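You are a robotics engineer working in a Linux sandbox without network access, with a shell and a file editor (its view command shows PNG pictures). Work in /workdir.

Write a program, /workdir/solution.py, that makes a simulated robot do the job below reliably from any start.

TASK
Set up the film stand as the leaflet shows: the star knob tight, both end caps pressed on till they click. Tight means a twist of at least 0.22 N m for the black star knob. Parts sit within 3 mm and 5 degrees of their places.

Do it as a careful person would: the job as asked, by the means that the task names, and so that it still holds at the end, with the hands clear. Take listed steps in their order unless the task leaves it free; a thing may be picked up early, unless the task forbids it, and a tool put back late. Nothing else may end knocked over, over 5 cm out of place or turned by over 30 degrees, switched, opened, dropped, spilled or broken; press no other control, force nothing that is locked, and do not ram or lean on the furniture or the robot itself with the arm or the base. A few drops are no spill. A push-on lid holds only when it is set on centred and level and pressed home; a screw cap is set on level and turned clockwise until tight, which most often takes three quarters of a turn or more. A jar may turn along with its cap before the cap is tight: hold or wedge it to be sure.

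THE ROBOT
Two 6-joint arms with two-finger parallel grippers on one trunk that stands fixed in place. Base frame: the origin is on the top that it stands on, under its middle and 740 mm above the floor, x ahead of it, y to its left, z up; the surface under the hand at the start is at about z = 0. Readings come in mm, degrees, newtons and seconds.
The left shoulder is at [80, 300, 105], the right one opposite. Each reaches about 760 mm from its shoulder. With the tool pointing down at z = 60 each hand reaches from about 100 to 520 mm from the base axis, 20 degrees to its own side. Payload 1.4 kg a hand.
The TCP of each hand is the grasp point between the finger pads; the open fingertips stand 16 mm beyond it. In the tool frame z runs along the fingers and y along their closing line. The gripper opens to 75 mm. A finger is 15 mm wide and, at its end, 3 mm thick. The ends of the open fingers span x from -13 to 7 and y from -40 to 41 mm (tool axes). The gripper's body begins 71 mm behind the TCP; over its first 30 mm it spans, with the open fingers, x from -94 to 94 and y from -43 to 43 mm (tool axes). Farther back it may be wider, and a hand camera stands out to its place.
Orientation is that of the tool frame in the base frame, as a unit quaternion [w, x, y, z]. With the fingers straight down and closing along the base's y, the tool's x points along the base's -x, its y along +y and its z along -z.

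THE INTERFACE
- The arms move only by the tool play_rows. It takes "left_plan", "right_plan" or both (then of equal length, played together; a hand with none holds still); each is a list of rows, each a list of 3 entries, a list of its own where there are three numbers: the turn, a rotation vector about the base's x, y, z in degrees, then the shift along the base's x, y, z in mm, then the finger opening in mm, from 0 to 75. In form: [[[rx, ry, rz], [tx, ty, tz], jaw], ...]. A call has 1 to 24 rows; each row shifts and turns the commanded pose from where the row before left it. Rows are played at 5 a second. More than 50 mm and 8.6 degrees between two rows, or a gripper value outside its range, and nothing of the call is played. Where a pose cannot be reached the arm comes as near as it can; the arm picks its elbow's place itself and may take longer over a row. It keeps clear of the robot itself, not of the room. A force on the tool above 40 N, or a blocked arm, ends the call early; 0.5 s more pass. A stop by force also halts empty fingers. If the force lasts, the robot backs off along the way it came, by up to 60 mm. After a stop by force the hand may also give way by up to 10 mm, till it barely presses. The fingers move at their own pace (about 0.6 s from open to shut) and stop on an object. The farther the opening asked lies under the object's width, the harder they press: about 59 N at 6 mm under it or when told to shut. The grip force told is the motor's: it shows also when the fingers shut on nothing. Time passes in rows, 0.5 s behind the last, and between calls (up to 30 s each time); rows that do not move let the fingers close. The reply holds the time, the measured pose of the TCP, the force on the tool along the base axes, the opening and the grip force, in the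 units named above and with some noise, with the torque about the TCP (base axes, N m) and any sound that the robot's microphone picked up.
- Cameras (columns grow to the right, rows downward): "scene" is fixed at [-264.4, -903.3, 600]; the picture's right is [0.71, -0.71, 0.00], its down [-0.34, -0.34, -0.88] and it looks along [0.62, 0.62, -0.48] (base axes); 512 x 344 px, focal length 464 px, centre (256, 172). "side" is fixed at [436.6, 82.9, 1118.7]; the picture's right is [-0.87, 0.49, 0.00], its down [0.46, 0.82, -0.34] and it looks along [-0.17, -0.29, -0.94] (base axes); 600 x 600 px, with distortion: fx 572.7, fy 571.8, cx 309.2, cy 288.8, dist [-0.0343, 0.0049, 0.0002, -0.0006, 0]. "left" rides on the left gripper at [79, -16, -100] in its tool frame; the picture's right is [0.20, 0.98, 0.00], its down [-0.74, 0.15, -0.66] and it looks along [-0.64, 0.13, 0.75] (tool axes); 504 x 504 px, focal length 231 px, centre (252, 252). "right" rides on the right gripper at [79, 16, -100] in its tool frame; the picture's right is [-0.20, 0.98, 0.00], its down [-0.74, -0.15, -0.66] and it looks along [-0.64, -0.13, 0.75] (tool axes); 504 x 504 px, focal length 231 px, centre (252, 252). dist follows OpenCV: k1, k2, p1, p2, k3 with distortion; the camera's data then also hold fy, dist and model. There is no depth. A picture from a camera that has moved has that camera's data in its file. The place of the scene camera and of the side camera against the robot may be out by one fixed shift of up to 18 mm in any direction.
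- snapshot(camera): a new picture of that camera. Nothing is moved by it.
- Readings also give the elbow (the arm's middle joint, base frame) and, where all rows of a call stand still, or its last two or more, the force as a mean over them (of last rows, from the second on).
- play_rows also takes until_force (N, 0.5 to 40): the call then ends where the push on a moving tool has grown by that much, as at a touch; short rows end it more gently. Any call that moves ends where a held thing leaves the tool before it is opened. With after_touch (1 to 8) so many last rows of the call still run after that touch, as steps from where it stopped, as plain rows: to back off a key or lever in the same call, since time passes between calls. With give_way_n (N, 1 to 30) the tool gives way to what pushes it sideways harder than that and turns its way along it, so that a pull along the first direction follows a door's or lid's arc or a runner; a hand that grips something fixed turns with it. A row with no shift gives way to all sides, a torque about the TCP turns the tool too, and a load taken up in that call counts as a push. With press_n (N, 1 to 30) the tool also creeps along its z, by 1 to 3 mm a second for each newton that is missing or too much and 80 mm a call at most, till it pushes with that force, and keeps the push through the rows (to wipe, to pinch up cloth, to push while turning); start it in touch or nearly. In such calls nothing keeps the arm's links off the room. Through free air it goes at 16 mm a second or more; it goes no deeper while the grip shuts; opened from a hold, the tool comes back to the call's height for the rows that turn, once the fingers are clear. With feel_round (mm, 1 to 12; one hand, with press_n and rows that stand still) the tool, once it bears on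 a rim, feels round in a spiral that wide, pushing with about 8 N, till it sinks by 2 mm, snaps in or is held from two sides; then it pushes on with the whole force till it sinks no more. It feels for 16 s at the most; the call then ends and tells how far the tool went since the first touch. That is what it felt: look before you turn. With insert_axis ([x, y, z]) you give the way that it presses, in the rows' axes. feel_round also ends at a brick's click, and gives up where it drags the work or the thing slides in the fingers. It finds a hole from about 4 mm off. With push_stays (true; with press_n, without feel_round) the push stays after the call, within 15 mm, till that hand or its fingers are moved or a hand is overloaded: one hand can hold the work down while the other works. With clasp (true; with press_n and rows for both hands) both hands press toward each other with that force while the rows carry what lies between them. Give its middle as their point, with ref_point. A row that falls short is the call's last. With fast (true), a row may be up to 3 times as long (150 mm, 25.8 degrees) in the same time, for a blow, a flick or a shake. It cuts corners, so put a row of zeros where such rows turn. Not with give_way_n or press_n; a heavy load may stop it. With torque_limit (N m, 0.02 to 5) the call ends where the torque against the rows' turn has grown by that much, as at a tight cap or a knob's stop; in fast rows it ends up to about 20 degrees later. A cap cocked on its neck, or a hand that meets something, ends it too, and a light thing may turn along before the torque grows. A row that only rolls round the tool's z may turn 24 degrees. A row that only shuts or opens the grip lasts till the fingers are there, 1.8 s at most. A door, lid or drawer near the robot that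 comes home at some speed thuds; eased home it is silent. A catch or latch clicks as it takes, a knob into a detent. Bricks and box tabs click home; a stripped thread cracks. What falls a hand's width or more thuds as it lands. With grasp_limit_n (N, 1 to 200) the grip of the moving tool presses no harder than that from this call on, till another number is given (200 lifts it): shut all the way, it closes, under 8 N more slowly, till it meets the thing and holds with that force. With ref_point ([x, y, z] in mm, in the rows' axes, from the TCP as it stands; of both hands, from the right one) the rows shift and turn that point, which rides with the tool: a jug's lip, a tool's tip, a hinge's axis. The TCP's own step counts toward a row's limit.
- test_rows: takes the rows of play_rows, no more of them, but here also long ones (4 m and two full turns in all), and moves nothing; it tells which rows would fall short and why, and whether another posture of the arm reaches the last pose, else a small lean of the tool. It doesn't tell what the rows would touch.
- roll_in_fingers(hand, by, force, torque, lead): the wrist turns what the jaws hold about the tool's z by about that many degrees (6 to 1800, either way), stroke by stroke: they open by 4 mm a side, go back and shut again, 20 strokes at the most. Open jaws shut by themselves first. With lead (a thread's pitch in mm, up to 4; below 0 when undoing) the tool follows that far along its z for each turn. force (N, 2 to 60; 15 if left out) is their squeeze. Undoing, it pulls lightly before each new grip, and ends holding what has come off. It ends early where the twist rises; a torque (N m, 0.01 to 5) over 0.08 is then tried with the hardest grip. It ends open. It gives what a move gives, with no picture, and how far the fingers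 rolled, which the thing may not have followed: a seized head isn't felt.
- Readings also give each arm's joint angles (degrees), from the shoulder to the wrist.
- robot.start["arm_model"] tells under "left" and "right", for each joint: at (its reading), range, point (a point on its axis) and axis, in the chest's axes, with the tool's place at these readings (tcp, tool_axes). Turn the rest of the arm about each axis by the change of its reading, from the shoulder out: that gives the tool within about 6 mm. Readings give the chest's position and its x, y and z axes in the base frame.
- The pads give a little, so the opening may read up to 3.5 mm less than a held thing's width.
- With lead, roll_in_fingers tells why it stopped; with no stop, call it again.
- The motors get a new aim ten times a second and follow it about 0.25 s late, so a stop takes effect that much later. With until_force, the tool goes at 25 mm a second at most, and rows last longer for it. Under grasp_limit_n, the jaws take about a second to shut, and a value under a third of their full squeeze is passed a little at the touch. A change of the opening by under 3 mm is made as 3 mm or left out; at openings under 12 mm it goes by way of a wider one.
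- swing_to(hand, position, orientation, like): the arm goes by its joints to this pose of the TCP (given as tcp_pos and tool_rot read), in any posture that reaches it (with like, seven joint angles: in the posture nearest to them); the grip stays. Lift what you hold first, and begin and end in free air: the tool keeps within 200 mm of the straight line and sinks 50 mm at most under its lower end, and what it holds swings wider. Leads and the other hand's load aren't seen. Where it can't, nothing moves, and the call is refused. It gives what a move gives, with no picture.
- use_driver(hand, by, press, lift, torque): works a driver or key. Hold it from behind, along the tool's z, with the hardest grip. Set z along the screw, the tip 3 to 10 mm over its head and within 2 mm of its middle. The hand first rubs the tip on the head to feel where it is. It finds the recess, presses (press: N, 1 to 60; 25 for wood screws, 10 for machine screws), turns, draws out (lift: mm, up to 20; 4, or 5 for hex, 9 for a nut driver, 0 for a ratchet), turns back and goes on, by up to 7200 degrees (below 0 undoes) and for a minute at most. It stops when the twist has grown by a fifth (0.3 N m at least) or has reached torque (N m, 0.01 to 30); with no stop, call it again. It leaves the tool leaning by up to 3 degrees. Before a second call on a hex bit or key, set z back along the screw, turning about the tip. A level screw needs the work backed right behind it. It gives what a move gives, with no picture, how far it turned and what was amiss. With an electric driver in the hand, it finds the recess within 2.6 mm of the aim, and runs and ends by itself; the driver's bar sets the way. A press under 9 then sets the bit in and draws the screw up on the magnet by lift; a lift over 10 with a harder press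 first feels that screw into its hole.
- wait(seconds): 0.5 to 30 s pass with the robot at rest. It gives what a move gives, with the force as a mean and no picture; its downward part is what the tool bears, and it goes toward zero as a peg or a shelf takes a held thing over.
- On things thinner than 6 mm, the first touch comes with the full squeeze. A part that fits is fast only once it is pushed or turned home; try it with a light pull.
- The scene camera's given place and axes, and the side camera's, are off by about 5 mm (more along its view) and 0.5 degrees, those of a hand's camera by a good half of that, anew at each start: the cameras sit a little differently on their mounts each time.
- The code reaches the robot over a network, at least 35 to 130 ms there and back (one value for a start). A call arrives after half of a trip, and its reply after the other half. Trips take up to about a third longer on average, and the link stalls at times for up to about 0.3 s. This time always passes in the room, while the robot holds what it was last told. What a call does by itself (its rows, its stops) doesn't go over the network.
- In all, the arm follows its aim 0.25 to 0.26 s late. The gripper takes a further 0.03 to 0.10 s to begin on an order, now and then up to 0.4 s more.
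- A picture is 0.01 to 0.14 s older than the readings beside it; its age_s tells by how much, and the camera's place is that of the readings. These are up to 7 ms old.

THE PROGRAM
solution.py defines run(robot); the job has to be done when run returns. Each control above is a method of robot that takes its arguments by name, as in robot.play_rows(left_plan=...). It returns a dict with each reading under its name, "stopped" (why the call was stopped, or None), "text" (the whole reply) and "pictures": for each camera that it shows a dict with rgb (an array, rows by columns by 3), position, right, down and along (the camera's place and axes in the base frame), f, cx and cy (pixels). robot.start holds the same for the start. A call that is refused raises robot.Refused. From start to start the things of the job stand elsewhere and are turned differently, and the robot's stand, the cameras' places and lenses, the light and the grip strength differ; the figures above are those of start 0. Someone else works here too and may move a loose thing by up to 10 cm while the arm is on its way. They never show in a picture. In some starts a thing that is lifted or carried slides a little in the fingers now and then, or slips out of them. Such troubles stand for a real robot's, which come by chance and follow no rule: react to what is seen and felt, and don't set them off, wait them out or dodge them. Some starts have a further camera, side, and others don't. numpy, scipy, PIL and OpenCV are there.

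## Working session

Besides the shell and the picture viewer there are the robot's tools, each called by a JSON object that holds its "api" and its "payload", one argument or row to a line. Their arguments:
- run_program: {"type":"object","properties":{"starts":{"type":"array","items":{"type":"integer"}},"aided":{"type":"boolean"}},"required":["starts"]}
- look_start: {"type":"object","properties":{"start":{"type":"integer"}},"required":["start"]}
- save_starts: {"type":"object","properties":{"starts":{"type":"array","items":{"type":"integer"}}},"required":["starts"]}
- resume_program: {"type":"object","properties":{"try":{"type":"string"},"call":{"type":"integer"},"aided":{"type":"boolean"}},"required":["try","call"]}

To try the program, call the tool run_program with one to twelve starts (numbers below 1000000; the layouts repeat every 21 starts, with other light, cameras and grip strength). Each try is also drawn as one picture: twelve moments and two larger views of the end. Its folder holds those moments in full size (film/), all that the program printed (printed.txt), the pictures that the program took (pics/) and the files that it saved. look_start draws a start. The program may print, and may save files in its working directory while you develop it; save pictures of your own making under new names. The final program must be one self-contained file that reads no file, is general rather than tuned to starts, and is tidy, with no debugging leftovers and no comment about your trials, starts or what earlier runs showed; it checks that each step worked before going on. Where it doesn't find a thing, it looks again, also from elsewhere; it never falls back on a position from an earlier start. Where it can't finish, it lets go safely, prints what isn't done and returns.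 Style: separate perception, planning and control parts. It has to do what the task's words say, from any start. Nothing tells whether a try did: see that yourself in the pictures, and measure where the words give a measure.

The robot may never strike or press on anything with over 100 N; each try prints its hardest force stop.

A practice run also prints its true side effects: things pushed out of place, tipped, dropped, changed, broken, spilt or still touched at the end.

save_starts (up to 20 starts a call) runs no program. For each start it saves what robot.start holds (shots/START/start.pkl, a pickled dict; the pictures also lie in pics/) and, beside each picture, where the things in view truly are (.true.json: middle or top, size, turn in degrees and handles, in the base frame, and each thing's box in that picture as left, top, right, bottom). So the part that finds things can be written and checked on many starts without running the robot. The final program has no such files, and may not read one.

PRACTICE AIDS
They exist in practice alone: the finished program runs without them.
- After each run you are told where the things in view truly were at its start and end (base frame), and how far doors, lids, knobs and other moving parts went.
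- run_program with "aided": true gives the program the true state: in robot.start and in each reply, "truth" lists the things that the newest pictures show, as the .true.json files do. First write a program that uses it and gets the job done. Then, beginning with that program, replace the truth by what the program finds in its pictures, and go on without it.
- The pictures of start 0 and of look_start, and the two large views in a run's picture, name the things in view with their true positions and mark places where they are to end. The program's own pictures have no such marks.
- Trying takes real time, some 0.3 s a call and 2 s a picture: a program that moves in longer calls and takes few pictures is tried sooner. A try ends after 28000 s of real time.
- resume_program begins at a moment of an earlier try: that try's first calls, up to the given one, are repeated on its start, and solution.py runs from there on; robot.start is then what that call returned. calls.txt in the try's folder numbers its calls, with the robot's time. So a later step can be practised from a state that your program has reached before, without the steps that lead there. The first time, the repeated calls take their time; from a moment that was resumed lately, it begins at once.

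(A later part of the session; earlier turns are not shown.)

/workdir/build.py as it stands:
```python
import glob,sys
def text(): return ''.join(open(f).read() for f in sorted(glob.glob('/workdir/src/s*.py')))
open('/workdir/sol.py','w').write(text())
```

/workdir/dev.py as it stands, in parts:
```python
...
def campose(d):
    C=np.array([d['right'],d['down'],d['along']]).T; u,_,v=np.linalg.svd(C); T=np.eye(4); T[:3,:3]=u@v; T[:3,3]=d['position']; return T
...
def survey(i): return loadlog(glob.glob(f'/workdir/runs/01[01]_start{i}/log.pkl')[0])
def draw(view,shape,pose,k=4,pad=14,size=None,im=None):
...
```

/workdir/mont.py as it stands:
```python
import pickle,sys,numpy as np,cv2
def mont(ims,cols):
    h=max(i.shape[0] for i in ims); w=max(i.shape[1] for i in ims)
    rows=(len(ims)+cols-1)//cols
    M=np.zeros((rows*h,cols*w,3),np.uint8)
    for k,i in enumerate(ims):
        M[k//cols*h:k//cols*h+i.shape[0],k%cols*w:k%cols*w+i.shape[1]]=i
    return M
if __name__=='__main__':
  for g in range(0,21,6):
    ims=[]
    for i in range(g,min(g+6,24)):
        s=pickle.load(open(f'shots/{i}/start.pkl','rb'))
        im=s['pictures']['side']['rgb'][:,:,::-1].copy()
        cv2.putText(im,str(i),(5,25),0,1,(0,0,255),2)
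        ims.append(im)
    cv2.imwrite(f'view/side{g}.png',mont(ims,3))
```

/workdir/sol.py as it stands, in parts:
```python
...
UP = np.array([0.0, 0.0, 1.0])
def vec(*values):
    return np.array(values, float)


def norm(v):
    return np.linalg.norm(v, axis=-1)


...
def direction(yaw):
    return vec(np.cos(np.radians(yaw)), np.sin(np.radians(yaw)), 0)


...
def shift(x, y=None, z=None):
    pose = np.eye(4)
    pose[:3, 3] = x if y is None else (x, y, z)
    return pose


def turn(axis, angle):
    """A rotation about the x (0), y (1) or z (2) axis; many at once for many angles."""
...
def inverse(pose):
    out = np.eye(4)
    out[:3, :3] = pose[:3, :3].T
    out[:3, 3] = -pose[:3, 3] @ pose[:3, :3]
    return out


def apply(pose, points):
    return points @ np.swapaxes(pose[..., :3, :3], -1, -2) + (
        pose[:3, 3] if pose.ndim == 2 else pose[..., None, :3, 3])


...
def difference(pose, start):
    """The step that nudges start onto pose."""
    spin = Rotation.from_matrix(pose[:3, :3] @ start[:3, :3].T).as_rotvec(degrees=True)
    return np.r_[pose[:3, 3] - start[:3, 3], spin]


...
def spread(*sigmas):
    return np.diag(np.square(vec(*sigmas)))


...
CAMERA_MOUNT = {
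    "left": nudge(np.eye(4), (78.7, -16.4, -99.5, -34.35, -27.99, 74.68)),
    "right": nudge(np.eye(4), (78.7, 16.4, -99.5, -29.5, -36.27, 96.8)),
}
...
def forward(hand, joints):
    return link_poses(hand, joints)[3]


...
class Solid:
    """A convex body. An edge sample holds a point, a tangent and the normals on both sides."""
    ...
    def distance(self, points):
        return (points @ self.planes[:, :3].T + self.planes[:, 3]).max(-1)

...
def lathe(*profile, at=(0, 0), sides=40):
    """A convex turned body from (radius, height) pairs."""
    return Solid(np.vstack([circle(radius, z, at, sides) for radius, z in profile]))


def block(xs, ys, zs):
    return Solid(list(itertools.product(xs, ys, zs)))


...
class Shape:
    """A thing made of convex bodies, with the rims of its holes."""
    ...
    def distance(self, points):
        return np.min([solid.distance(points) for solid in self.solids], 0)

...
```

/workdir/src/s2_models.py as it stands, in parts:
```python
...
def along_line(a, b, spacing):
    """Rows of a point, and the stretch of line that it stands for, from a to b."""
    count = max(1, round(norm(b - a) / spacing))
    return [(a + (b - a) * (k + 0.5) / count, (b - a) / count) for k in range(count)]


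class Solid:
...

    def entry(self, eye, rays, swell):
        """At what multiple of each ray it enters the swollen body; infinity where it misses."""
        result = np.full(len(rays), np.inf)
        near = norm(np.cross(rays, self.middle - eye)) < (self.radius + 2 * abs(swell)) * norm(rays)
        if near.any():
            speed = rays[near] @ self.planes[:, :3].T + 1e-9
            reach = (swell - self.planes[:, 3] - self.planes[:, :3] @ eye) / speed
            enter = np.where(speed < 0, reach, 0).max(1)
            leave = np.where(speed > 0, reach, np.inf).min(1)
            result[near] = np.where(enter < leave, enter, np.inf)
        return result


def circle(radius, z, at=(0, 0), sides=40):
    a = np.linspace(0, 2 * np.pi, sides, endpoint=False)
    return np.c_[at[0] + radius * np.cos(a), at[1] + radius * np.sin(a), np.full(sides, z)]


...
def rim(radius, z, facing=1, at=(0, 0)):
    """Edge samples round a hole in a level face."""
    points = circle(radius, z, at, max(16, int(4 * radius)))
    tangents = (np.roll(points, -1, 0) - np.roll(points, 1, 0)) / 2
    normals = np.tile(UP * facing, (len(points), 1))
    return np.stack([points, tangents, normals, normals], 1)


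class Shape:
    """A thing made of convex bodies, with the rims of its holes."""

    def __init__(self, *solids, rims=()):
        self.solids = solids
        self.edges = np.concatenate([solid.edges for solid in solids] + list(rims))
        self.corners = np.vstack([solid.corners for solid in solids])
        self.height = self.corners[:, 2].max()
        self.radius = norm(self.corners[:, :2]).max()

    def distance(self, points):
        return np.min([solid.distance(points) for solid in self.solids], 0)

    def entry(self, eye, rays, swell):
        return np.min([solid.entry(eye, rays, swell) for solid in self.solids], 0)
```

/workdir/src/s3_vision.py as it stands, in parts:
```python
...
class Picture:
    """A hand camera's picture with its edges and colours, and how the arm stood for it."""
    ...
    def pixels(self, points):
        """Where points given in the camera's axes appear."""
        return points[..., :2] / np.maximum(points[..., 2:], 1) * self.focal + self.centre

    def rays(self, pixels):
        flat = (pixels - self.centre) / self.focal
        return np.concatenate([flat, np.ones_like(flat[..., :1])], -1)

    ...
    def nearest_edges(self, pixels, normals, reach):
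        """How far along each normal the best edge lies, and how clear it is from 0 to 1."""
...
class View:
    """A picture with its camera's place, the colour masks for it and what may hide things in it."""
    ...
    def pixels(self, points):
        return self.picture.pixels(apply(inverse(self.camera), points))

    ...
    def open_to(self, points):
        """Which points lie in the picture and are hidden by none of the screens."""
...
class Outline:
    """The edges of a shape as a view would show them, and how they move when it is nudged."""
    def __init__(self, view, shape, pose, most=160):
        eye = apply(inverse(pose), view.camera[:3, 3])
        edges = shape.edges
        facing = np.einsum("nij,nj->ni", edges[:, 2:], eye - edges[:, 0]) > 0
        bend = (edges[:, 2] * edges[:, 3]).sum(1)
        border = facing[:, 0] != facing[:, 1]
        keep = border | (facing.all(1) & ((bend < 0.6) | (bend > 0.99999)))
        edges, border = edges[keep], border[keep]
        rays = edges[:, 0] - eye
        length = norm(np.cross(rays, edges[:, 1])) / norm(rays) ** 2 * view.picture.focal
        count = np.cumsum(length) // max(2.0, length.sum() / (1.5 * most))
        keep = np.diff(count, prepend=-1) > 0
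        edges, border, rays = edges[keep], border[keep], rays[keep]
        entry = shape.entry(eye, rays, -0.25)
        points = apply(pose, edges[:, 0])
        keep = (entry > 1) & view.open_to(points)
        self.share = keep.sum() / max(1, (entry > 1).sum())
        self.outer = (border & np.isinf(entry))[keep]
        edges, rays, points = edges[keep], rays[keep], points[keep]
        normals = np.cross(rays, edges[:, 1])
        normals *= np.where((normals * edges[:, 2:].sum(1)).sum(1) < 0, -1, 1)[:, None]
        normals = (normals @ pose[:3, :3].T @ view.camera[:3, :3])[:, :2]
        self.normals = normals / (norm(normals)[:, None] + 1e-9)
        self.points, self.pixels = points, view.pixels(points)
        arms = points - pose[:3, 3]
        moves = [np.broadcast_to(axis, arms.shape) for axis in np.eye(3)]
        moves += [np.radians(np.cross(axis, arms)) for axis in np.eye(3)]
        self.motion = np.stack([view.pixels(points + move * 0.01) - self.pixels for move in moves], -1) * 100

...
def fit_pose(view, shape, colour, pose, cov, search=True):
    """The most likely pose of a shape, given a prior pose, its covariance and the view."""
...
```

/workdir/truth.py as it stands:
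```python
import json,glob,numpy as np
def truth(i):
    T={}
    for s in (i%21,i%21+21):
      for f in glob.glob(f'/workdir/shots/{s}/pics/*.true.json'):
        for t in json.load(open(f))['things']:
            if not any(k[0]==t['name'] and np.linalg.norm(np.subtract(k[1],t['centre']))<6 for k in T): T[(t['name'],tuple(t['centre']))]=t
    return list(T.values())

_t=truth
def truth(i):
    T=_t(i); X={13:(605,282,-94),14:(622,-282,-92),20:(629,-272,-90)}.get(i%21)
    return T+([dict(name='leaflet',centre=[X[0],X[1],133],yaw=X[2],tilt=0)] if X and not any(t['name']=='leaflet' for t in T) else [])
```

```bash
cd /workdir; cat > t3.py <<'E'
from dev import *
import json
def pic(f):
    d=json.load(open(f[:-4]+'.json')); d['rgb']=cv2.imread(f)[:,:,::-1].copy(); return Picture('right',d,None,75),campose(d)
def plate(a,b,h,c): return Solid([(sx*(a-d),sy*(b-d),z) for sx in(1,-1) for sy in(1,-1) for d,z in((0,0),(0,h-c),(c,h))]) if c else block((-a,a),(-b,b),(0,h))
def post(x,y,r,top,c): return lathe((r,12),(r,top-c),(r-c,top),at=(x,y))
th=np.array([60,115,12, 0,55,5,126, -20,-30,4,110, 20,-75,4,110.])
def make(th): return Shape(plate(*th[:3],0),post(*th[3:7],1.2),post(*th[7:11],1.),post(*th[11:15],1.))
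V=[]
D=pickle.load(open('cal1.pkl','rb'))
for s in D:
  for I in D[s]:
    if I['N']>60:
      T=np.eye(4);T[:3,:3]=I['C'];T[:3,3]=I['p']; V.append(View(Picture('left',dict(rgb=I['rgb'],f=230.7,cx=252,cy=252),None,75),T,vec(.155,0)))
for f in glob.glob('runs/004_start0/pics/*right.png')+[f'shots/{i}/pics/000_right.png' for i in(0,6,21,27)]+[f'shots/{i}/pics/000_left.png' for i in(11,18,32,39)]:
    p,C=pic(f); v=View(p,C,vec(.155,0.02)); P0=shift(368,244 if 'left' in f else -254,0); r=fit_pose(v,make(th),'blue',P0,spread(10,10,8,2,2,3))
    if r.support>.6 and r.count>100: v.camera=inverse(r.pose)@C; V.append(v)
print(len(V))
for it in range(4):
    S=make(th); H=np.eye(16)*1e-2; H[1,1]=1e6; g=np.zeros(16); sup=[]
    for v in V:
        r=fit_pose(v,S,'blue',np.eye(4),spread(5,5,5,2,2,2),search=it==0); v.camera=inverse(r.pose)@v.camera; sup.append(r.support)
        if r.support<.55: continue
        o=Outline(v,S,np.eye(4),most=400); d,c=v.picture.nearest_edges(o.pixels,o.normals,1.5); J=np.einsum('ni,nik->nk',o.normals,o.motion); P=o.points
        own=np.argmin([np.abs(s.distance(P)) for s in S.solids],0); K=np.zeros((len(P),16))
        m=own==0; K[m,:3]=J[m,:3]*P[m]/th[:3]
        for k in range(3):
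            m=own==k+1; t=th[3+4*k:7+4*k]; K[m,3+4*k:5+4*k]=J[m,:2]; K[m,5+4*k]=(J[m,:2]*(P[m,:2]-t[:2])).sum(1)/t[2]; K[m,6+4*k]=J[m,2]*(P[m,2]>t[3]-1.5)
        K[:,15]=o.outer*(own==0)
        w=c/(1+(d/.5)**2)**2; A=J.T@(J*w[:,None])+np.eye(6)*1e-3; B=J.T@(K*w[:,None]); Ai=np.linalg.inv(A)
        H+=K.T@(K*w[:,None])-B.T@Ai@B; g+=K.T@(w*d)-B.T@Ai@(J.T@(w*d))
    x=np.linalg.solve(H,g); th=th+x[:15]*1.3; print(np.percentile(sup,[10,50,90]),th,x[15])
S=make(th); cv2.imwrite('view/a.png',mont([draw(v,S,np.eye(4),size=700) for v in V[-9::4][:2]],2))
E
python t3.py
```

```text
192
[0.76 0.85 0.93] [ 60.01 115.    10.9    0.15  55.01   4.72 125.08 -19.86 -30.13   3.85 107.7   20.18 -75.12   3.83 107.82] -0.28694362941760065
[0.86 0.92 0.95] [ 59.95 115.    10.48  -0.03  55.02   4.68 125.25 -20.04 -30.14   3.85 107.27  20.02 -75.16   3.82 107.44] -0.11910951346534272
[0.87 0.92 0.96] [ 59.95 115.    10.32  -0.08  55.     4.68 125.24 -20.09 -30.15   3.85 107.08  19.98 -75.17   3.82 107.25] -0.10587368573079922
[0.87 0.93 0.96] [ 59.95 115.    10.26  -0.09  55.     4.68 125.2  -20.1  -30.15   3.85 106.98  19.97 -75.17   3.82 107.15] -0.09978813393372953
```

View /workdir/view/a.png

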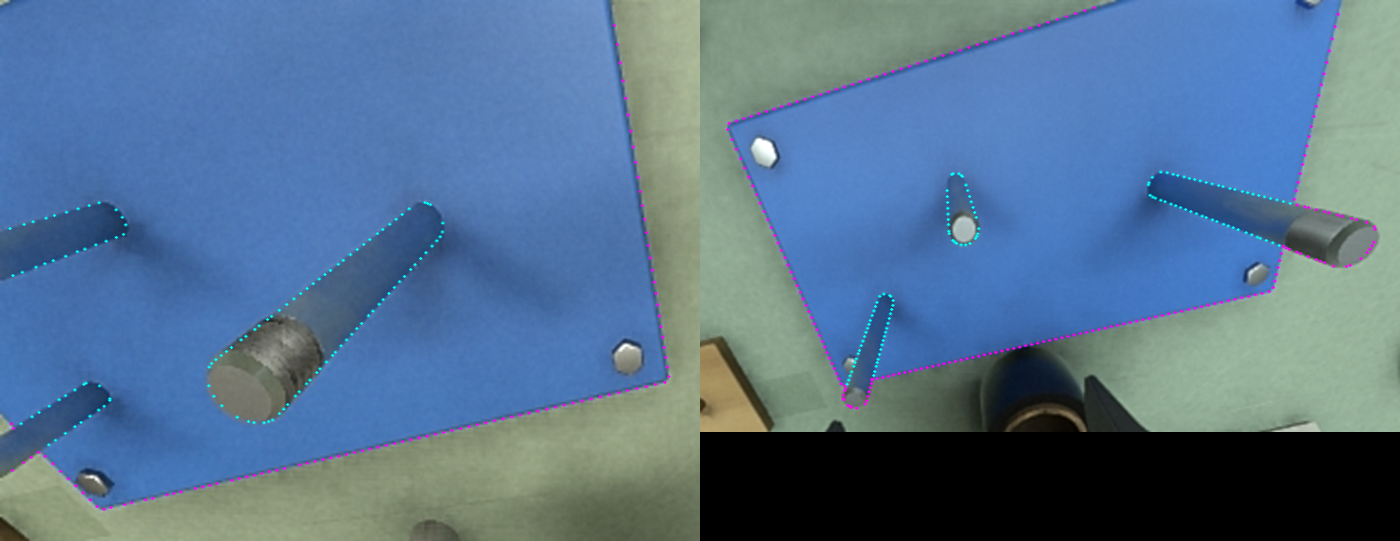

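```bash
cd /workdir
cat >> src/s2_models.py <<'E'


@dataclass(frozen=True, eq=False)
class Kind:
    """A sort of thing. It is gripped at `width`, `grip_height` above its foot."""
    name: str
    colour: str
    shape: Shape
    symmetry: float = 0.0
    width: float = 0.0
    grip_height: float = 0.0


def drum(radius, height, hole, chamfer=0.3):
    return Shape(lathe((radius - chamfer, 0), (radius, chamfer), (radius, height - chamfer),
                       (radius - chamfer, height)), rims=[rim(hole, height), rim(hole, 0, -1)])


def star_knob():
    lobes = [lathe((8, 4), (8, 20), at=direction(a) * 16, sides=16) for a in range(0, 360, 60)]
    return Shape(lathe((17, 0), (17, 22), (12, 24)), *lobes, rims=[rim(5, 24)])


CORK = Kind("cork brake disc", "brown", drum(30, 10, 5.5), 0, 60, 5)
RED_PLUG = Kind("red core plug", "red", Shape(
    lathe((27, 0), (27, 10)), lathe((18.5, 10), (15.5, 30)), rims=[rim(5.5, 30), rim(5.5, 0, -1)]), 0, 54, 5)
FILM_ROLL = Kind("black film roll", "black", Shape(
    lathe((28, 3), (28, 57)), lathe((22, 0), (22, 60)), rims=[rim(19, 60), rim(19, 0, -1)]), 0, 56, 40)
YELLOW_PLUG = Kind("yellow core plug", "yellow", Shape(
    lathe((27, 20), (27, 30)), lathe((15.5, 0), (18.5, 20)), rims=[rim(5.5, 30), rim(5.5, 0, -1)]), 0, 54, 25)
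RING = Kind("steel pressure ring", "pale", drum(16, 10, 5.5), 0, 32, 5)
KNOB = Kind("black star knob", "black", star_knob(), 60, 42, 12)
ROLLER = Kind("white guide roller", "pale", drum(11, 75, 4.5), 0, 22, 55)
TIE_BAR = Kind("tie bar", "pale", Shape(block((-42, 42), (-12, 12), (0, 10)), rims=[
    rim(4.5, z, facing, (x, 0)) for x in (-30, 30) for z, facing in ((10, 1), (0, -1))]), 180, 24, 5)
CAP = Kind("green end cap", "green", Shape(lathe((8, 0), (8, 16))), 0, 16, 8)
HOLDER = Kind("roller holder", "brown", Shape(
    block((-60, 60), (-30, 30), (0, 12)), *(lathe((3.5, 12), (3.5, 40), at=(x, 0), sides=12) for x in (-30, 30))), 180)

PLATE_TOP = 12.0
SPINDLE, PINS = vec(0, 55, 126), (vec(-20, -30, 108), vec(20, -75, 108))
STAND = Kind("film stand", "blue", Shape(block((-60, 60), (-115, 115), (0.7, 11)), *(
    lathe((radius, 11), (radius, top[2] - 1.1), (radius - 1.1, top[2]), at=top, sides=24)
    for top, radius in ((SPINDLE, 4.7), (PINS[0], 3.85), (PINS[1], 3.85)))), 360)
KINDS = (CORK, RED_PLUG, FILM_ROLL, YELLOW_PLUG, RING, KNOB, ROLLER, TIE_BAR, CAP, HOLDER)
E
cat > t4.py <<'E'
from dev import *
import json
def pic(f):
    d=json.load(open(f[:-4]+'.json')); d['rgb']=cv2.imread(f)[:,:,::-1].copy(); return Picture('right',d,None,75),campose(d)
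K={k.name:k for k in KINDS}
def closeups():
  out={}
  for d,i in (('006_start0',0),('006_start13',13),('007_start13',13),('004_start0',0)):
    for f in sorted(glob.glob(f'runs/{d}/pics/*.png')):
        if '/000_' in f or 'side' in f or 'scene' in f: continue
        p,C=pic(f); v=View(p,C,vec(.155,.02))
        for t in truth(i):
            if t['name'] not in K or t['tilt']>10: continue
            k=K[t['name']]; P=shift(*t['centre'][:2],0)@turn(2,t['yaw']); uv=v.pixels(np.array([t['centre']]))[0]; dist=norm(C[:3,3]-t['centre'])
            if 40<uv[0]<460 and 40<uv[1]<205 and dist<(330 if k is HOLDER else 210): out.setdefault(k.name,[]).append((dist,v,P))
  return out
if __name__=='__main__':
  O=closeups(); ims=[]
  for n in sys.argv[1:]:
    n=[m for m in O if n in m][0]; L=sorted(O[n],key=lambda a:a[0]); k=K[n]
    for dist,v,P in (L*4)[:4]:
        r=fit_pose(v,k.shape,k.colour,P,spread(6,6,5,1.5,1.5,3)); print(n,round(dist),difference(r.pose,P),round(r.support,2),round(r.tint,2))
        ims.append(draw(v,k.shape,r.pose,size=330,pad=8))
  cv2.imwrite('view/a.png',mont(ims,4))
E
python t4.py red yellow film knob
```

```text
red core plug 148 [-3.51 -1.19 -3.11  0.6   1.64 -1.33] 0.87 0.53
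red core plug 149 [-0.91 -0.62 -6.96  1.91  0.74  0.9 ] 0.82 0.09
red core plug 168 [-5.6  -7.39 -8.23 -0.38  2.58 -0.39] 0.72 0.51
red core plug 198 [-5.47 -8.73 -5.83  0.18  1.75  0.  ] 0.86 0.38
yellow core plug 158 [-2.47 -2.39 -5.79  0.68  2.44  0.04] 0.9 0.78
yellow core plug 159 [-0.09 -1.19 -7.99  1.14  2.84  0.13] 0.85 0.89
yellow core plug 159 [-1.87 -4.1  -3.75  0.05  1.14  0.7 ] 0.92 0.69
yellow core plug 168 [-0.47  4.55 -1.69  1.13  0.42  0.78] 0.91 0.45
black film roll 179 [ 2.79  1.75 -9.49  1.29  1.61 -0.81] 0.54 0.93
black film roll 179 [-0.68 -1.59 -6.03  1.94  1.83  0.93] 0.68 0.67
black film roll 179 [ 0.32 -2.34 -4.31  2.3   0.04 -0.49] 0.71 0.56
black film roll 179 [ 2.79  1.75 -9.49  1.29  1.61 -0.81] 0.54 0.93
black star knob 135 [ 1.54  6.21 -3.9   2.17  1.74 -2.43] 0.42 0.99
black star knob 151 [ 2.47  4.61 -4.44 -1.73 -2.64 -2.51] 0.33 1.0
black star knob 152 [ 1.88  6.59 -1.4   0.81  2.06 -3.04] 0.48 1.0
black star knob 154 [-1.26  8.16  1.87 -1.25 -0.41 -3.09] 0.52 0.99
```

View /workdir/view/a.png

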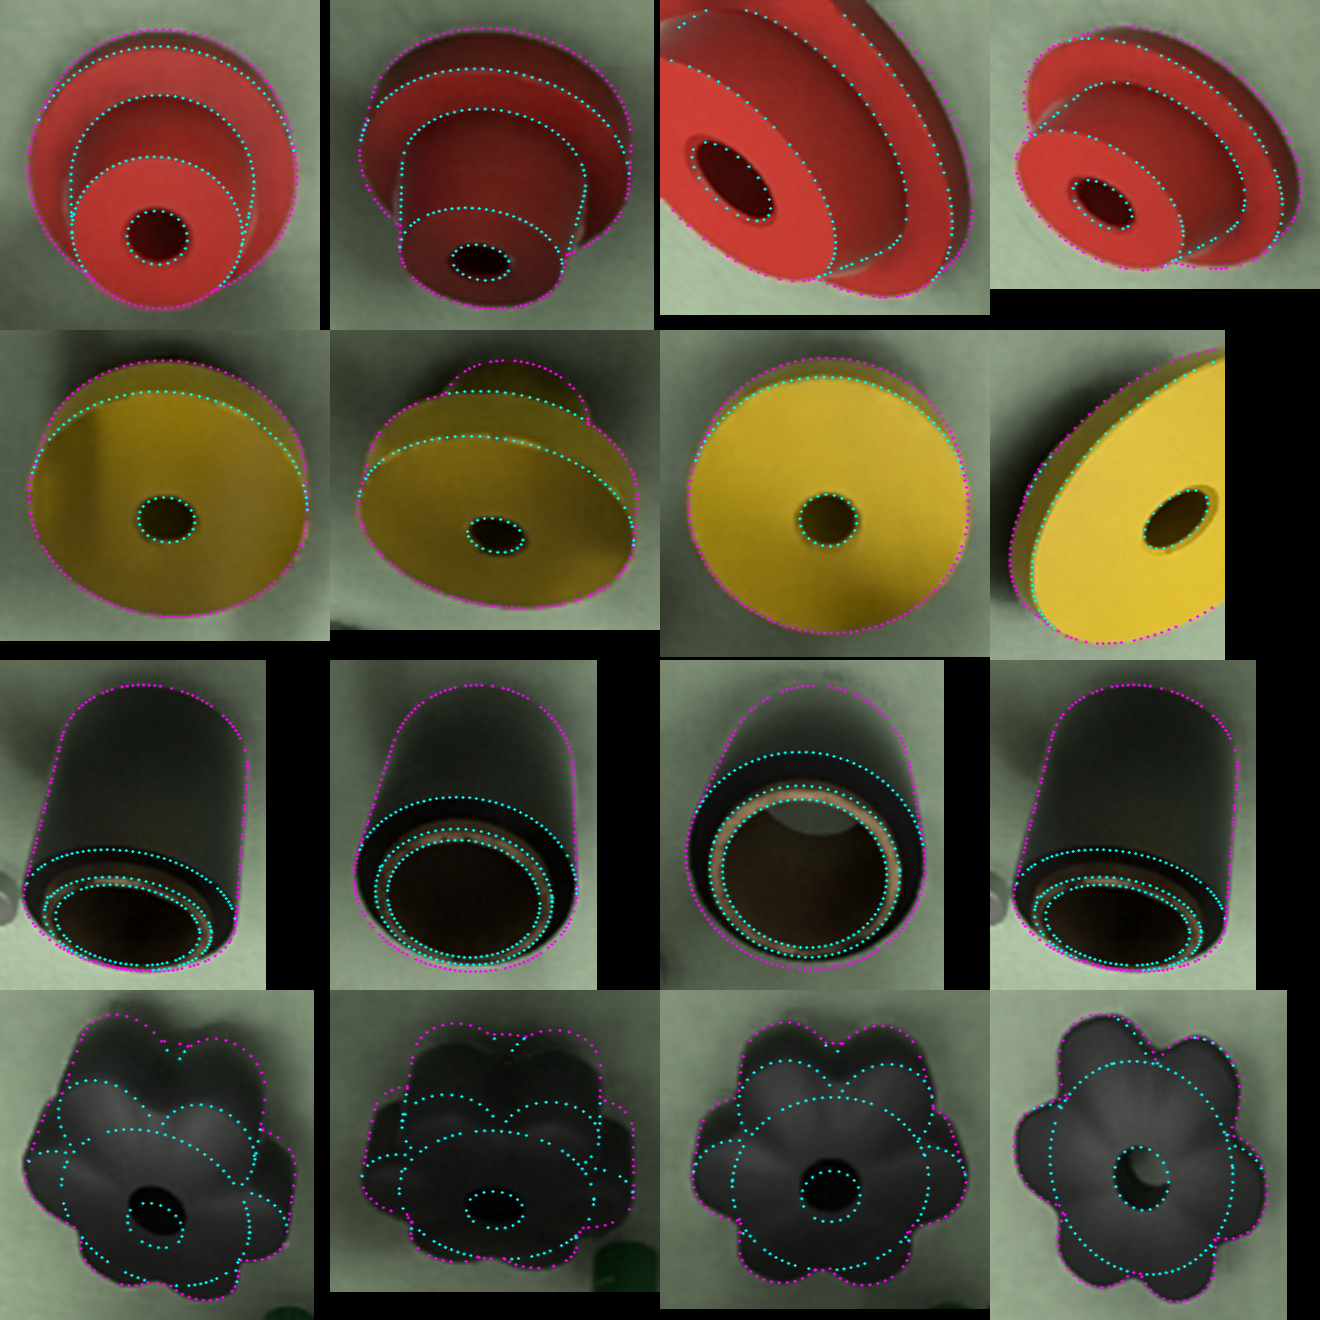

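```bash
cd /workdir; python - <<'E'
s=open('/workdir/src/s2_models.py').read()
s=s.replace('''    """A thing made of convex bodies, with the rims of its holes."""

    def __init__(self, *solids, rims=()):
        self.solids = solids
''','''    """A thing made of convex bodies, with the rims of its holes. A smooth one shows no creases."""

    def __init__(self, *solids, rims=(), smooth=False):
        self.solids, self.smooth = solids, smooth
''')
open('/workdir/src/s2_models.py','w').write(s)
s=open('/workdir/src/s3_vision.py').read()
s=s.replace('''        points = apply(pose, edges[:, 0])
        keep = (entry > 1) & view.open_to(points)
        self.share = keep.sum() / max(1, (entry > 1).sum())
        self.outer = (border & np.isinf(entry))[keep]
''','''        points, outer = apply(pose, edges[:, 0]), border & np.isinf(entry)
        shown = entry > 1
        if shape.smooth:
            shown &= outer | np.all(edges[:, 2] == edges[:, 3], 1)
        keep = shown & view.open_to(points)
        self.share, self.outer = keep.sum() / max(1, shown.sum()), outer[keep]
''')
open('/workdir/src/s3_vision.py','w').write(s)
E
cat > t5.py <<'E'
from t4 import *
O=closeups()
def knob(R,r,z0,z1,z2,rb,zb,rt,h,c):
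    lobes=[Solid(np.vstack([circle(r-c,z0,direction(a)*R,16),circle(r,z0+c,direction(a)*R,16),circle(r,z1,direction(a)*R,16),circle(r-c,z1+c,direction(a)*R,16),[[0,0,z2]]])) for a in range(0,360,60)]
    return Shape(lathe((rb,0),(rb,zb),(rt,24),sides=24),*lobes,rims=[rim(h,24)],smooth=True)
M={'red core plug':(lambda a,b,c,h,R,t:Shape(lathe((R,0),(R,t)),lathe((a,t),(a,b),(c,30)),rims=[rim(h,30)]),[18.7,15,15.5,5.5,27,10]),
'yellow core plug':(lambda a,b,c,h,R,t:Shape(lathe((R,30-t),(R,30)),lathe((a,30-t),(a,30-b),(c,0)),rims=[rim(h,30)]),[18.7,15,15.5,5.5,27,10]),
'black film roll':(lambda R,t,a,b:Shape(lathe((R,t),(R,60-t)),lathe((a,0),(a,60)),rims=[rim(b,60)]),[28,3,22,19]),
'black star knob':(knob,[16,8,6,16,22,10,20,7,5,1.5]),
'cork brake disc':(lambda h,c,H:drum(30,H,h,c),[5.5,.5,10]),
'steel pressure ring':(lambda h,c,H:drum(16,H,h,c),[5.5,.5,10]),
'white guide roller':(lambda h,c,r:drum(r,75,h,c),[4.5,.5,11]),
'green end cap':(lambda a,b,r,d:Shape(lathe((r,0),(r,b),((r+a)/2+d,(b+16)/2+d),(a,16)),smooth=True),[6,14,8,.3]),
'tie bar':(lambda h,w,H,x:Shape(block((-42,42),(-w,w),(0,H)),rims=[rim(h,H,1,(s*x,0)) for s in(1,-1)]),[4.5,12,10,30.1]),
'roller holder':(lambda H,x,r:Shape(block((-60,60),(-30,30),(0,H)),*(lathe((r,H),(r,40),at=(s*x,0),sides=12) for s in(1,-1))),[12,30,3.5])}
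ims=[]
for n in sys.argv[1:]:
    n=[m for m in O if n in m][0]; L=sorted(O[n],key=lambda a:a[0])[:8]; k=K[n]; mk,th=M[n]; th=np.array(th,float); S=mk(*th)
    P=[fit_pose(v,S,k.colour,P,spread(6,6,5,1.5,1.5,3)).pose for _,v,P in L]
    def ev(th,keep=False):
        S=mk(*th); t=0
        for j,(_,v,_) in enumerate(L):
            r=fit_pose(v,S,None,P[j],spread(4,4,4,1,1,3),search=False); o=Outline(v,S,r.pose,300); d,c=v.picture.nearest_edges(o.pixels,o.normals,2); t+=np.mean(c*np.exp(-d*d/.5))
            if keep: P[j]=r.pose
        return t/len(L)
    for st in (1.5,1,.6,.3):
        best=ev(th,True)
        for i in range(len(th)):
            for sg in(1,-1):
                while True:
                    t=th.copy(); t[i]+=sg*st
                    if t[i]<.05: break
                    e=ev(t)
                    if e>best+1e-3: best,th=e,t
                    else: break
    print(n,len(L),th,round(best,2),flush=True); S=mk(*th); ev(th,True)
    ims+=[draw(L[j%len(L)][1],S,P[j%len(L)],size=250,pad=6) for j in (0,1,2)]
cv2.imwrite(f'view/{sys.argv[1]}.png',mont(ims,6))
E
export OMP_NUM_THREADS=1; (timeout 550 python t5.py knob cap bar holder &  timeout 550 python t5.py red yellow film cork steel guide; wait); python -c "
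import cv2,numpy as np
from mont import mont
cv2.imwrite('view/a.png',mont([cv2.imread('view/red.png'),cv2.imread('view/knob.png')],1)[:1250])"
```

```text
red core plug 5 [18.4 17.7 15.5  5.9 27.   8.9] 0.74
yellow core plug 4 [18.7 18.  15.5  5.5 27.   9.7] 0.79
black star knob 5 [16.1  8.5  0.9 16.  22.9 10.  21.5  7.3  0.5  1.5] 0.73
black film roll 3 [27.7  4.5 22.  19.3] 0.73
green end cap 4 [ 5.6 14.3  8.   0.3] 0.93
cork brake disc 2 [5.5 0.2 7.7] 0.87
steel pressure ring 2 [5.5 0.2 8.9] 0.65
white guide roller 3 [ 4.5  0.5 11. ] 0.75Traceback (most recent call last):
  File "/workdir/t5.py", line 18, in <module>
    n=[m for m in O if n in m][0]; L=sorted(O[n],key=lambda a:a[0])[:8]; k=K[n]; mk,th=M[n]; th=np.array(th,float); S=mk(*th)
      ~~~~~~~~~~~~~~~~~~~~~~~~^^^
IndexError: list index out of range
[ WARN:0@0.031] global loadsave.cpp:275 findDecoder imread_('view/knob.png'): can't open/read file: check file path/integrity
Traceback (most recent call last):
  File "<string>", line 4, in <module>
    cv2.imwrite('view/a.png',mont([cv2.imread('view/red.png'),cv2.imread('view/knob.png')],1)[:1250])
                             ~~~~^^^^^^^^^^^^^^^^^^^^^^^^^^^^^^^^^^^^^^^^^^^^^^^^^^^^^^^^^^^^
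  File "/workdir/mont.py", line 3, in mont
    h=max(i.shape[0] for i in ims); w=max(i.shape[1] for i in ims)
  File "/workdir/mont.py", line 3, in <genexpr>
    h=max(i.shape[0] for i in ims); w=max(i.shape[1] for i in ims)
          ^^^^^^^
AttributeError: 'NoneType' object has no attribute 'shape'
```

View /workdir/view/a.png

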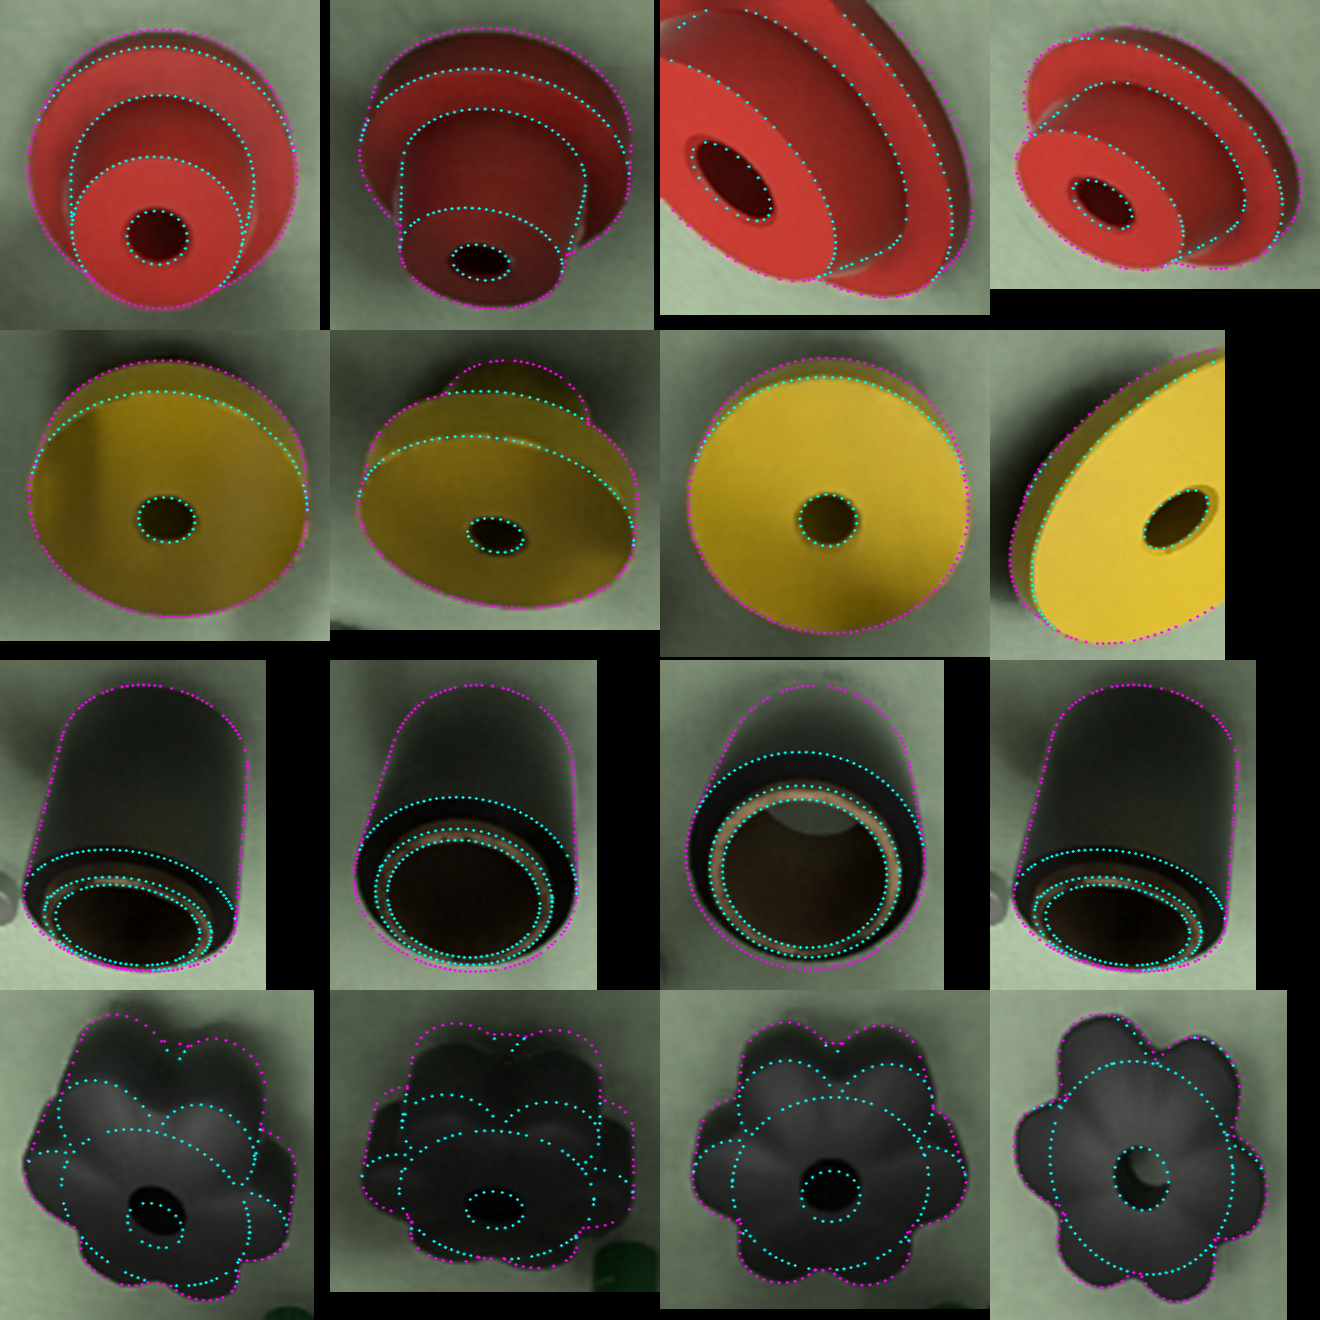

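```bash
cd /workdir; python - <<'E'
s=open('/workdir/src/s2_models.py').read()
s=s[:s.index('@dataclass(frozen=True, eq=False)')]
s=s.replace("        self.height = self.corners[:, 2].max()\n","")
s=s.replace('''    def entry(self, eye, rays, swell):
        return np.min([solid.entry(eye, rays, swell) for solid in self.solids], 0)
''','''    def entry(self, eye, rays, swell):
        return np.min([solid.entry(eye, rays, swell) for solid in self.solids], 0)

    @cached_property
    def skin(self):
        """Points spread over the surface, for keeping clear of it."""
        spacing = np.clip(self.radius / 25, 3, 9)
        points = [self.edges[:, 0], self.corners]
        for solid in self.solids:
            low, high = solid.corners.min(0), solid.corners.max(0)
            axes = [np.linspace(a, b, int((b - a) / spacing) + 2) for a, b in zip(low, high)]
            grid = np.stack(np.meshgrid(*axes), -1).reshape(-1, 3)
            depth = solid.distance(grid)
            points.append(grid[(depth < 0.1) & (depth > -spacing)])
        points = np.vstack(points)
        return points[np.unique(np.round(points / spacing), axis=0, return_index=True)[1]]
''')
s+='''@dataclass(frozen=True, eq=False)
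class Kind:
    """A sort of thing. Its frame lies in the middle of its foot, as it stands in the assembly.

    It looks the same after a turn by `symmetry` (0: any turn). The shapes follow the edges
    that a camera sees, which lie a little inside the rounded corners.
    """
    name: str
    colour: str
    shape: Shape
    height: float
    symmetry: float = 0.0
    count: int = 1


def drum(radius, height, hole, bevel):
    return Shape(lathe((radius, bevel), (radius, height - bevel)),
                 rims=[rim(hole, height - bevel), rim(hole, bevel, -1)])


def plug(flange_up):
    def level(z):
        return 30 - z if flange_up else z
    return Shape(lathe((27, level(0.5)), (27, level(9.5))),
                 lathe((18.5, level(9.5)), (18.5, level(18)), (15.5, level(30))),
                 rims=[rim(5.6, 29.5), rim(5.6, 0.5, -1)])


def star_knob():
    profile = ((6.8, 0.5), (8.3, 2), (8.3, 16), (6.8, 17.5))
    lobes = [Solid(np.vstack([circle(r, z, direction(yaw) * 16, 16) for r, z in profile] + [UP * 23]))
             for yaw in range(0, 360, 60)]
    return Shape(lathe((10, 0), (10, 21.5), (7.3, 24), sides=24), *lobes, smooth=True)


CORK = Kind("cork brake disc", "brown", drum(30, 10, 5.5, 1.0), 10)
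RED_PLUG = Kind("red core plug", "red", plug(flange_up=False), 30)
FILM_ROLL = Kind("black film roll", "black", Shape(
    lathe((27.8, 4), (27.8, 56)), lathe((22, 0), (22, 60)), rims=[rim(19.3, 60), rim(19.3, 0, -1)]), 60)
YELLOW_PLUG = Kind("yellow core plug", "yellow", plug(flange_up=True), 30)
RING = Kind("steel pressure ring", "pale", drum(16, 10, 5.5, 0.5), 10)
KNOB = Kind("black star knob", "black", star_knob(), 24, symmetry=60)
ROLLER = Kind("white guide roller", "pale", drum(11, 75, 4.5, 0.5), 75, count=2)
TIE_BAR = Kind("tie bar", "pale", Shape(block((-42, 42), (-12, 12), (0.5, 9.5)), rims=[
    rim(4.6, z, facing, (x, 0)) for x in (-30.1, 30.1) for z, facing in ((9.5, 1), (0.5, -1))]), 10, symmetry=180)
CAP = Kind("green end cap", "green", Shape(
    lathe((8, 0), (8, 14.3), (7.1, 15.4), (5.6, 16)), smooth=True), 16, count=2)
HOLDER = Kind("roller holder", "brown", Shape(block((-60, 60), (-30, 30), (0.5, 11.5)), *(
    lathe((3.5, 11.5), (3.5, 40), at=(x, 0), sides=12) for x in (-30, 30))), 40, symmetry=180)
LOOSE_KINDS = (HOLDER, RED_PLUG, YELLOW_PLUG, CORK, FILM_ROLL, KNOB, CAP, ROLLER, TIE_BAR, RING)

SPINDLE, PINS = vec(0, 55, 126), (vec(-20, -30, 108), vec(20, -75, 108))
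STAND = Kind("film stand", "blue", Shape(block((-60, 60), (-115, 115), (0.7, 11)), *(
    lathe((radius, 11), (radius, top[2] - 1.1), (radius - 1.1, top[2]), at=top, sides=24)
    for top, radius in ((SPINDLE, 4.7), (PINS[0], 3.85), (PINS[1], 3.85)))), 126, symmetry=360)


def leaning_board(thickness):
    return Solid([(x, y + back, z) for x in (-210, 210) for y, z in ((-96, 2), (94, 265)) for back in (0, thickness)])


LEAFLET = Kind("leaflet", "paper", Shape(leaning_board(3)), 265, symmetry=360)
LEAFLET_BULK = Shape(Solid([(x, y, z) for x in (-210, 210) for y, z in ((-97, 0), (-97, 3), (93, 266), (97, 266), (97, 0))]))


@lru_cache(maxsize=None)
def gripper(hand, jaw):
    """The fingers, the body and the camera, in the tool's frame, for a whole-numbered opening."""
    tip = [(-4.4, 0, 16), (6, 0, 16), (-4.4, 2.7, 16), (6, 2.7, 16), (-7.2, 0, 13.1),
           (6, 0, -11), (6, 7.5, -11), (-29, 0, -11), (-29, 5, -11)]
    middle = tip[5:] + [(6, 0, -42), (6, 21, -42), (-60, 0, -42), (-60, 18, -42)]
    root = middle[4:] + [(x, w, z) for x, z in ((7, -51), (-94, -52), (12, -75), (-94, -75)) for w in (0, 26)]
    fingers = [Solid([(x, side * (jaw / 2 + w), z) for x, w, z in corners])
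               for side in (1, -1) for corners in (tip, middle, root)]
    lens = CAMERA_MOUNT[hand]
    camera = apply(lens, np.array(list(itertools.product((-16, 16), (-16, 16), (-28, -1)))))
    stick = [(x, y + dy, z + dz) for x, y, z in ((-20, 0, -125), lens[:3, 3] - lens[:3, 2] * 18)
             for dy in (-7, 7) for dz in (-7, 7)]
    return Shape(*fingers, block((-94, 12), (-45, 45), (-100, -62)),
                 lathe((33, -170), (33, -100), at=(-44, 0), sides=12), Solid(camera), Solid(stick))


@lru_cache(maxsize=None)
def fingertips(jaw):
    """The edges of the fingers that the hand's own camera sees against the background."""
    lines = [((-36, 0, -18.4), (-10, 0, 10)), ((-2, 0, 15.7), (4, 0, 15.7)),
             ((6, 3.3, 12.5), (6.1, 6.8, -7.2)), ((6.1, 10, -17.2), (6, 22.4, -46.6))]
    edges = []
    for side, (index, ends) in itertools.product((1, -1), enumerate(lines)):
        a, b = (vec(x, side * (jaw / 2 + w), z) for x, w, z in ends)
        outward = (vec(0, -side, 0), UP, vec(0, side, 0), vec(0, side, 0))[index]
        edges += [(*row, outward, outward) for row in along_line(a, b, 1.5)]
    return np.array(edges)


@dataclass(eq=False)
class Thing:
    """A thing of the job and where it is believed to be."""
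    kind: Kind
    pose: np.ndarray
    quality: float = 0.0
    fitted: bool = False

    @property
    def place(self):
        return self.pose[:3, 3]

    @property
    def middle(self):
        return apply(self.pose, UP * self.kind.height / 2)
'''
open('/workdir/src/s2_models.py','w').write(s)
E
python -c "
from dev import *
for k in LOOSE_KINDS+(STAND,): print(k.name,len(k.shape.edges),len(k.shape.skin),end='; ')
print(len(LEAFLET_BULK.skin))
ims=[]
for p in (survey(3)[0],survey(3)[1],survey(3)[4]):
    T=forward(p.hand,p.joints); v=View(p,T@CAMERA_MOUNT[p.hand],vec(.155,0)); G=gripper(p.hand,round(p.jaw))
    g=np.stack(np.meshgrid(np.arange(0,504,2.),np.arange(0,504,2.)),-1).reshape(-1,2); M=CAMERA_MOUNT[p.hand]
    e=Shape(*G.solids[:8]).entry(M[:3,3],p.rays(g)@M[:3,:3].T,0); m=cv2.resize(np.isfinite(e).reshape(252,252).astype(np.uint8),(504,504),interpolation=cv2.INTER_NEAREST)
    im=np.clip(p.rgb[:,:,::-1]*1.6,0,255).astype(np.uint8); cv2.drawContours(im,cv2.findContours(m,cv2.RETR_LIST,cv2.CHAIN_APPROX_NONE)[0],-1,(255,0,255),1); ims.append(im)
cv2.imwrite('view/a.png',mont(ims,3))"
```

```text
roller holder 960 3838; red core plug 1324 1747; yellow core plug 1324 1747; cork brake disc 484 1380; black film roll 3554 4122; black star knob 3582 1237; green end cap 640 204; white guide roller 2076 1036; tie bar 384 1044; steel pressure ring 444 420; film stand 5628 3757; 7354
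```

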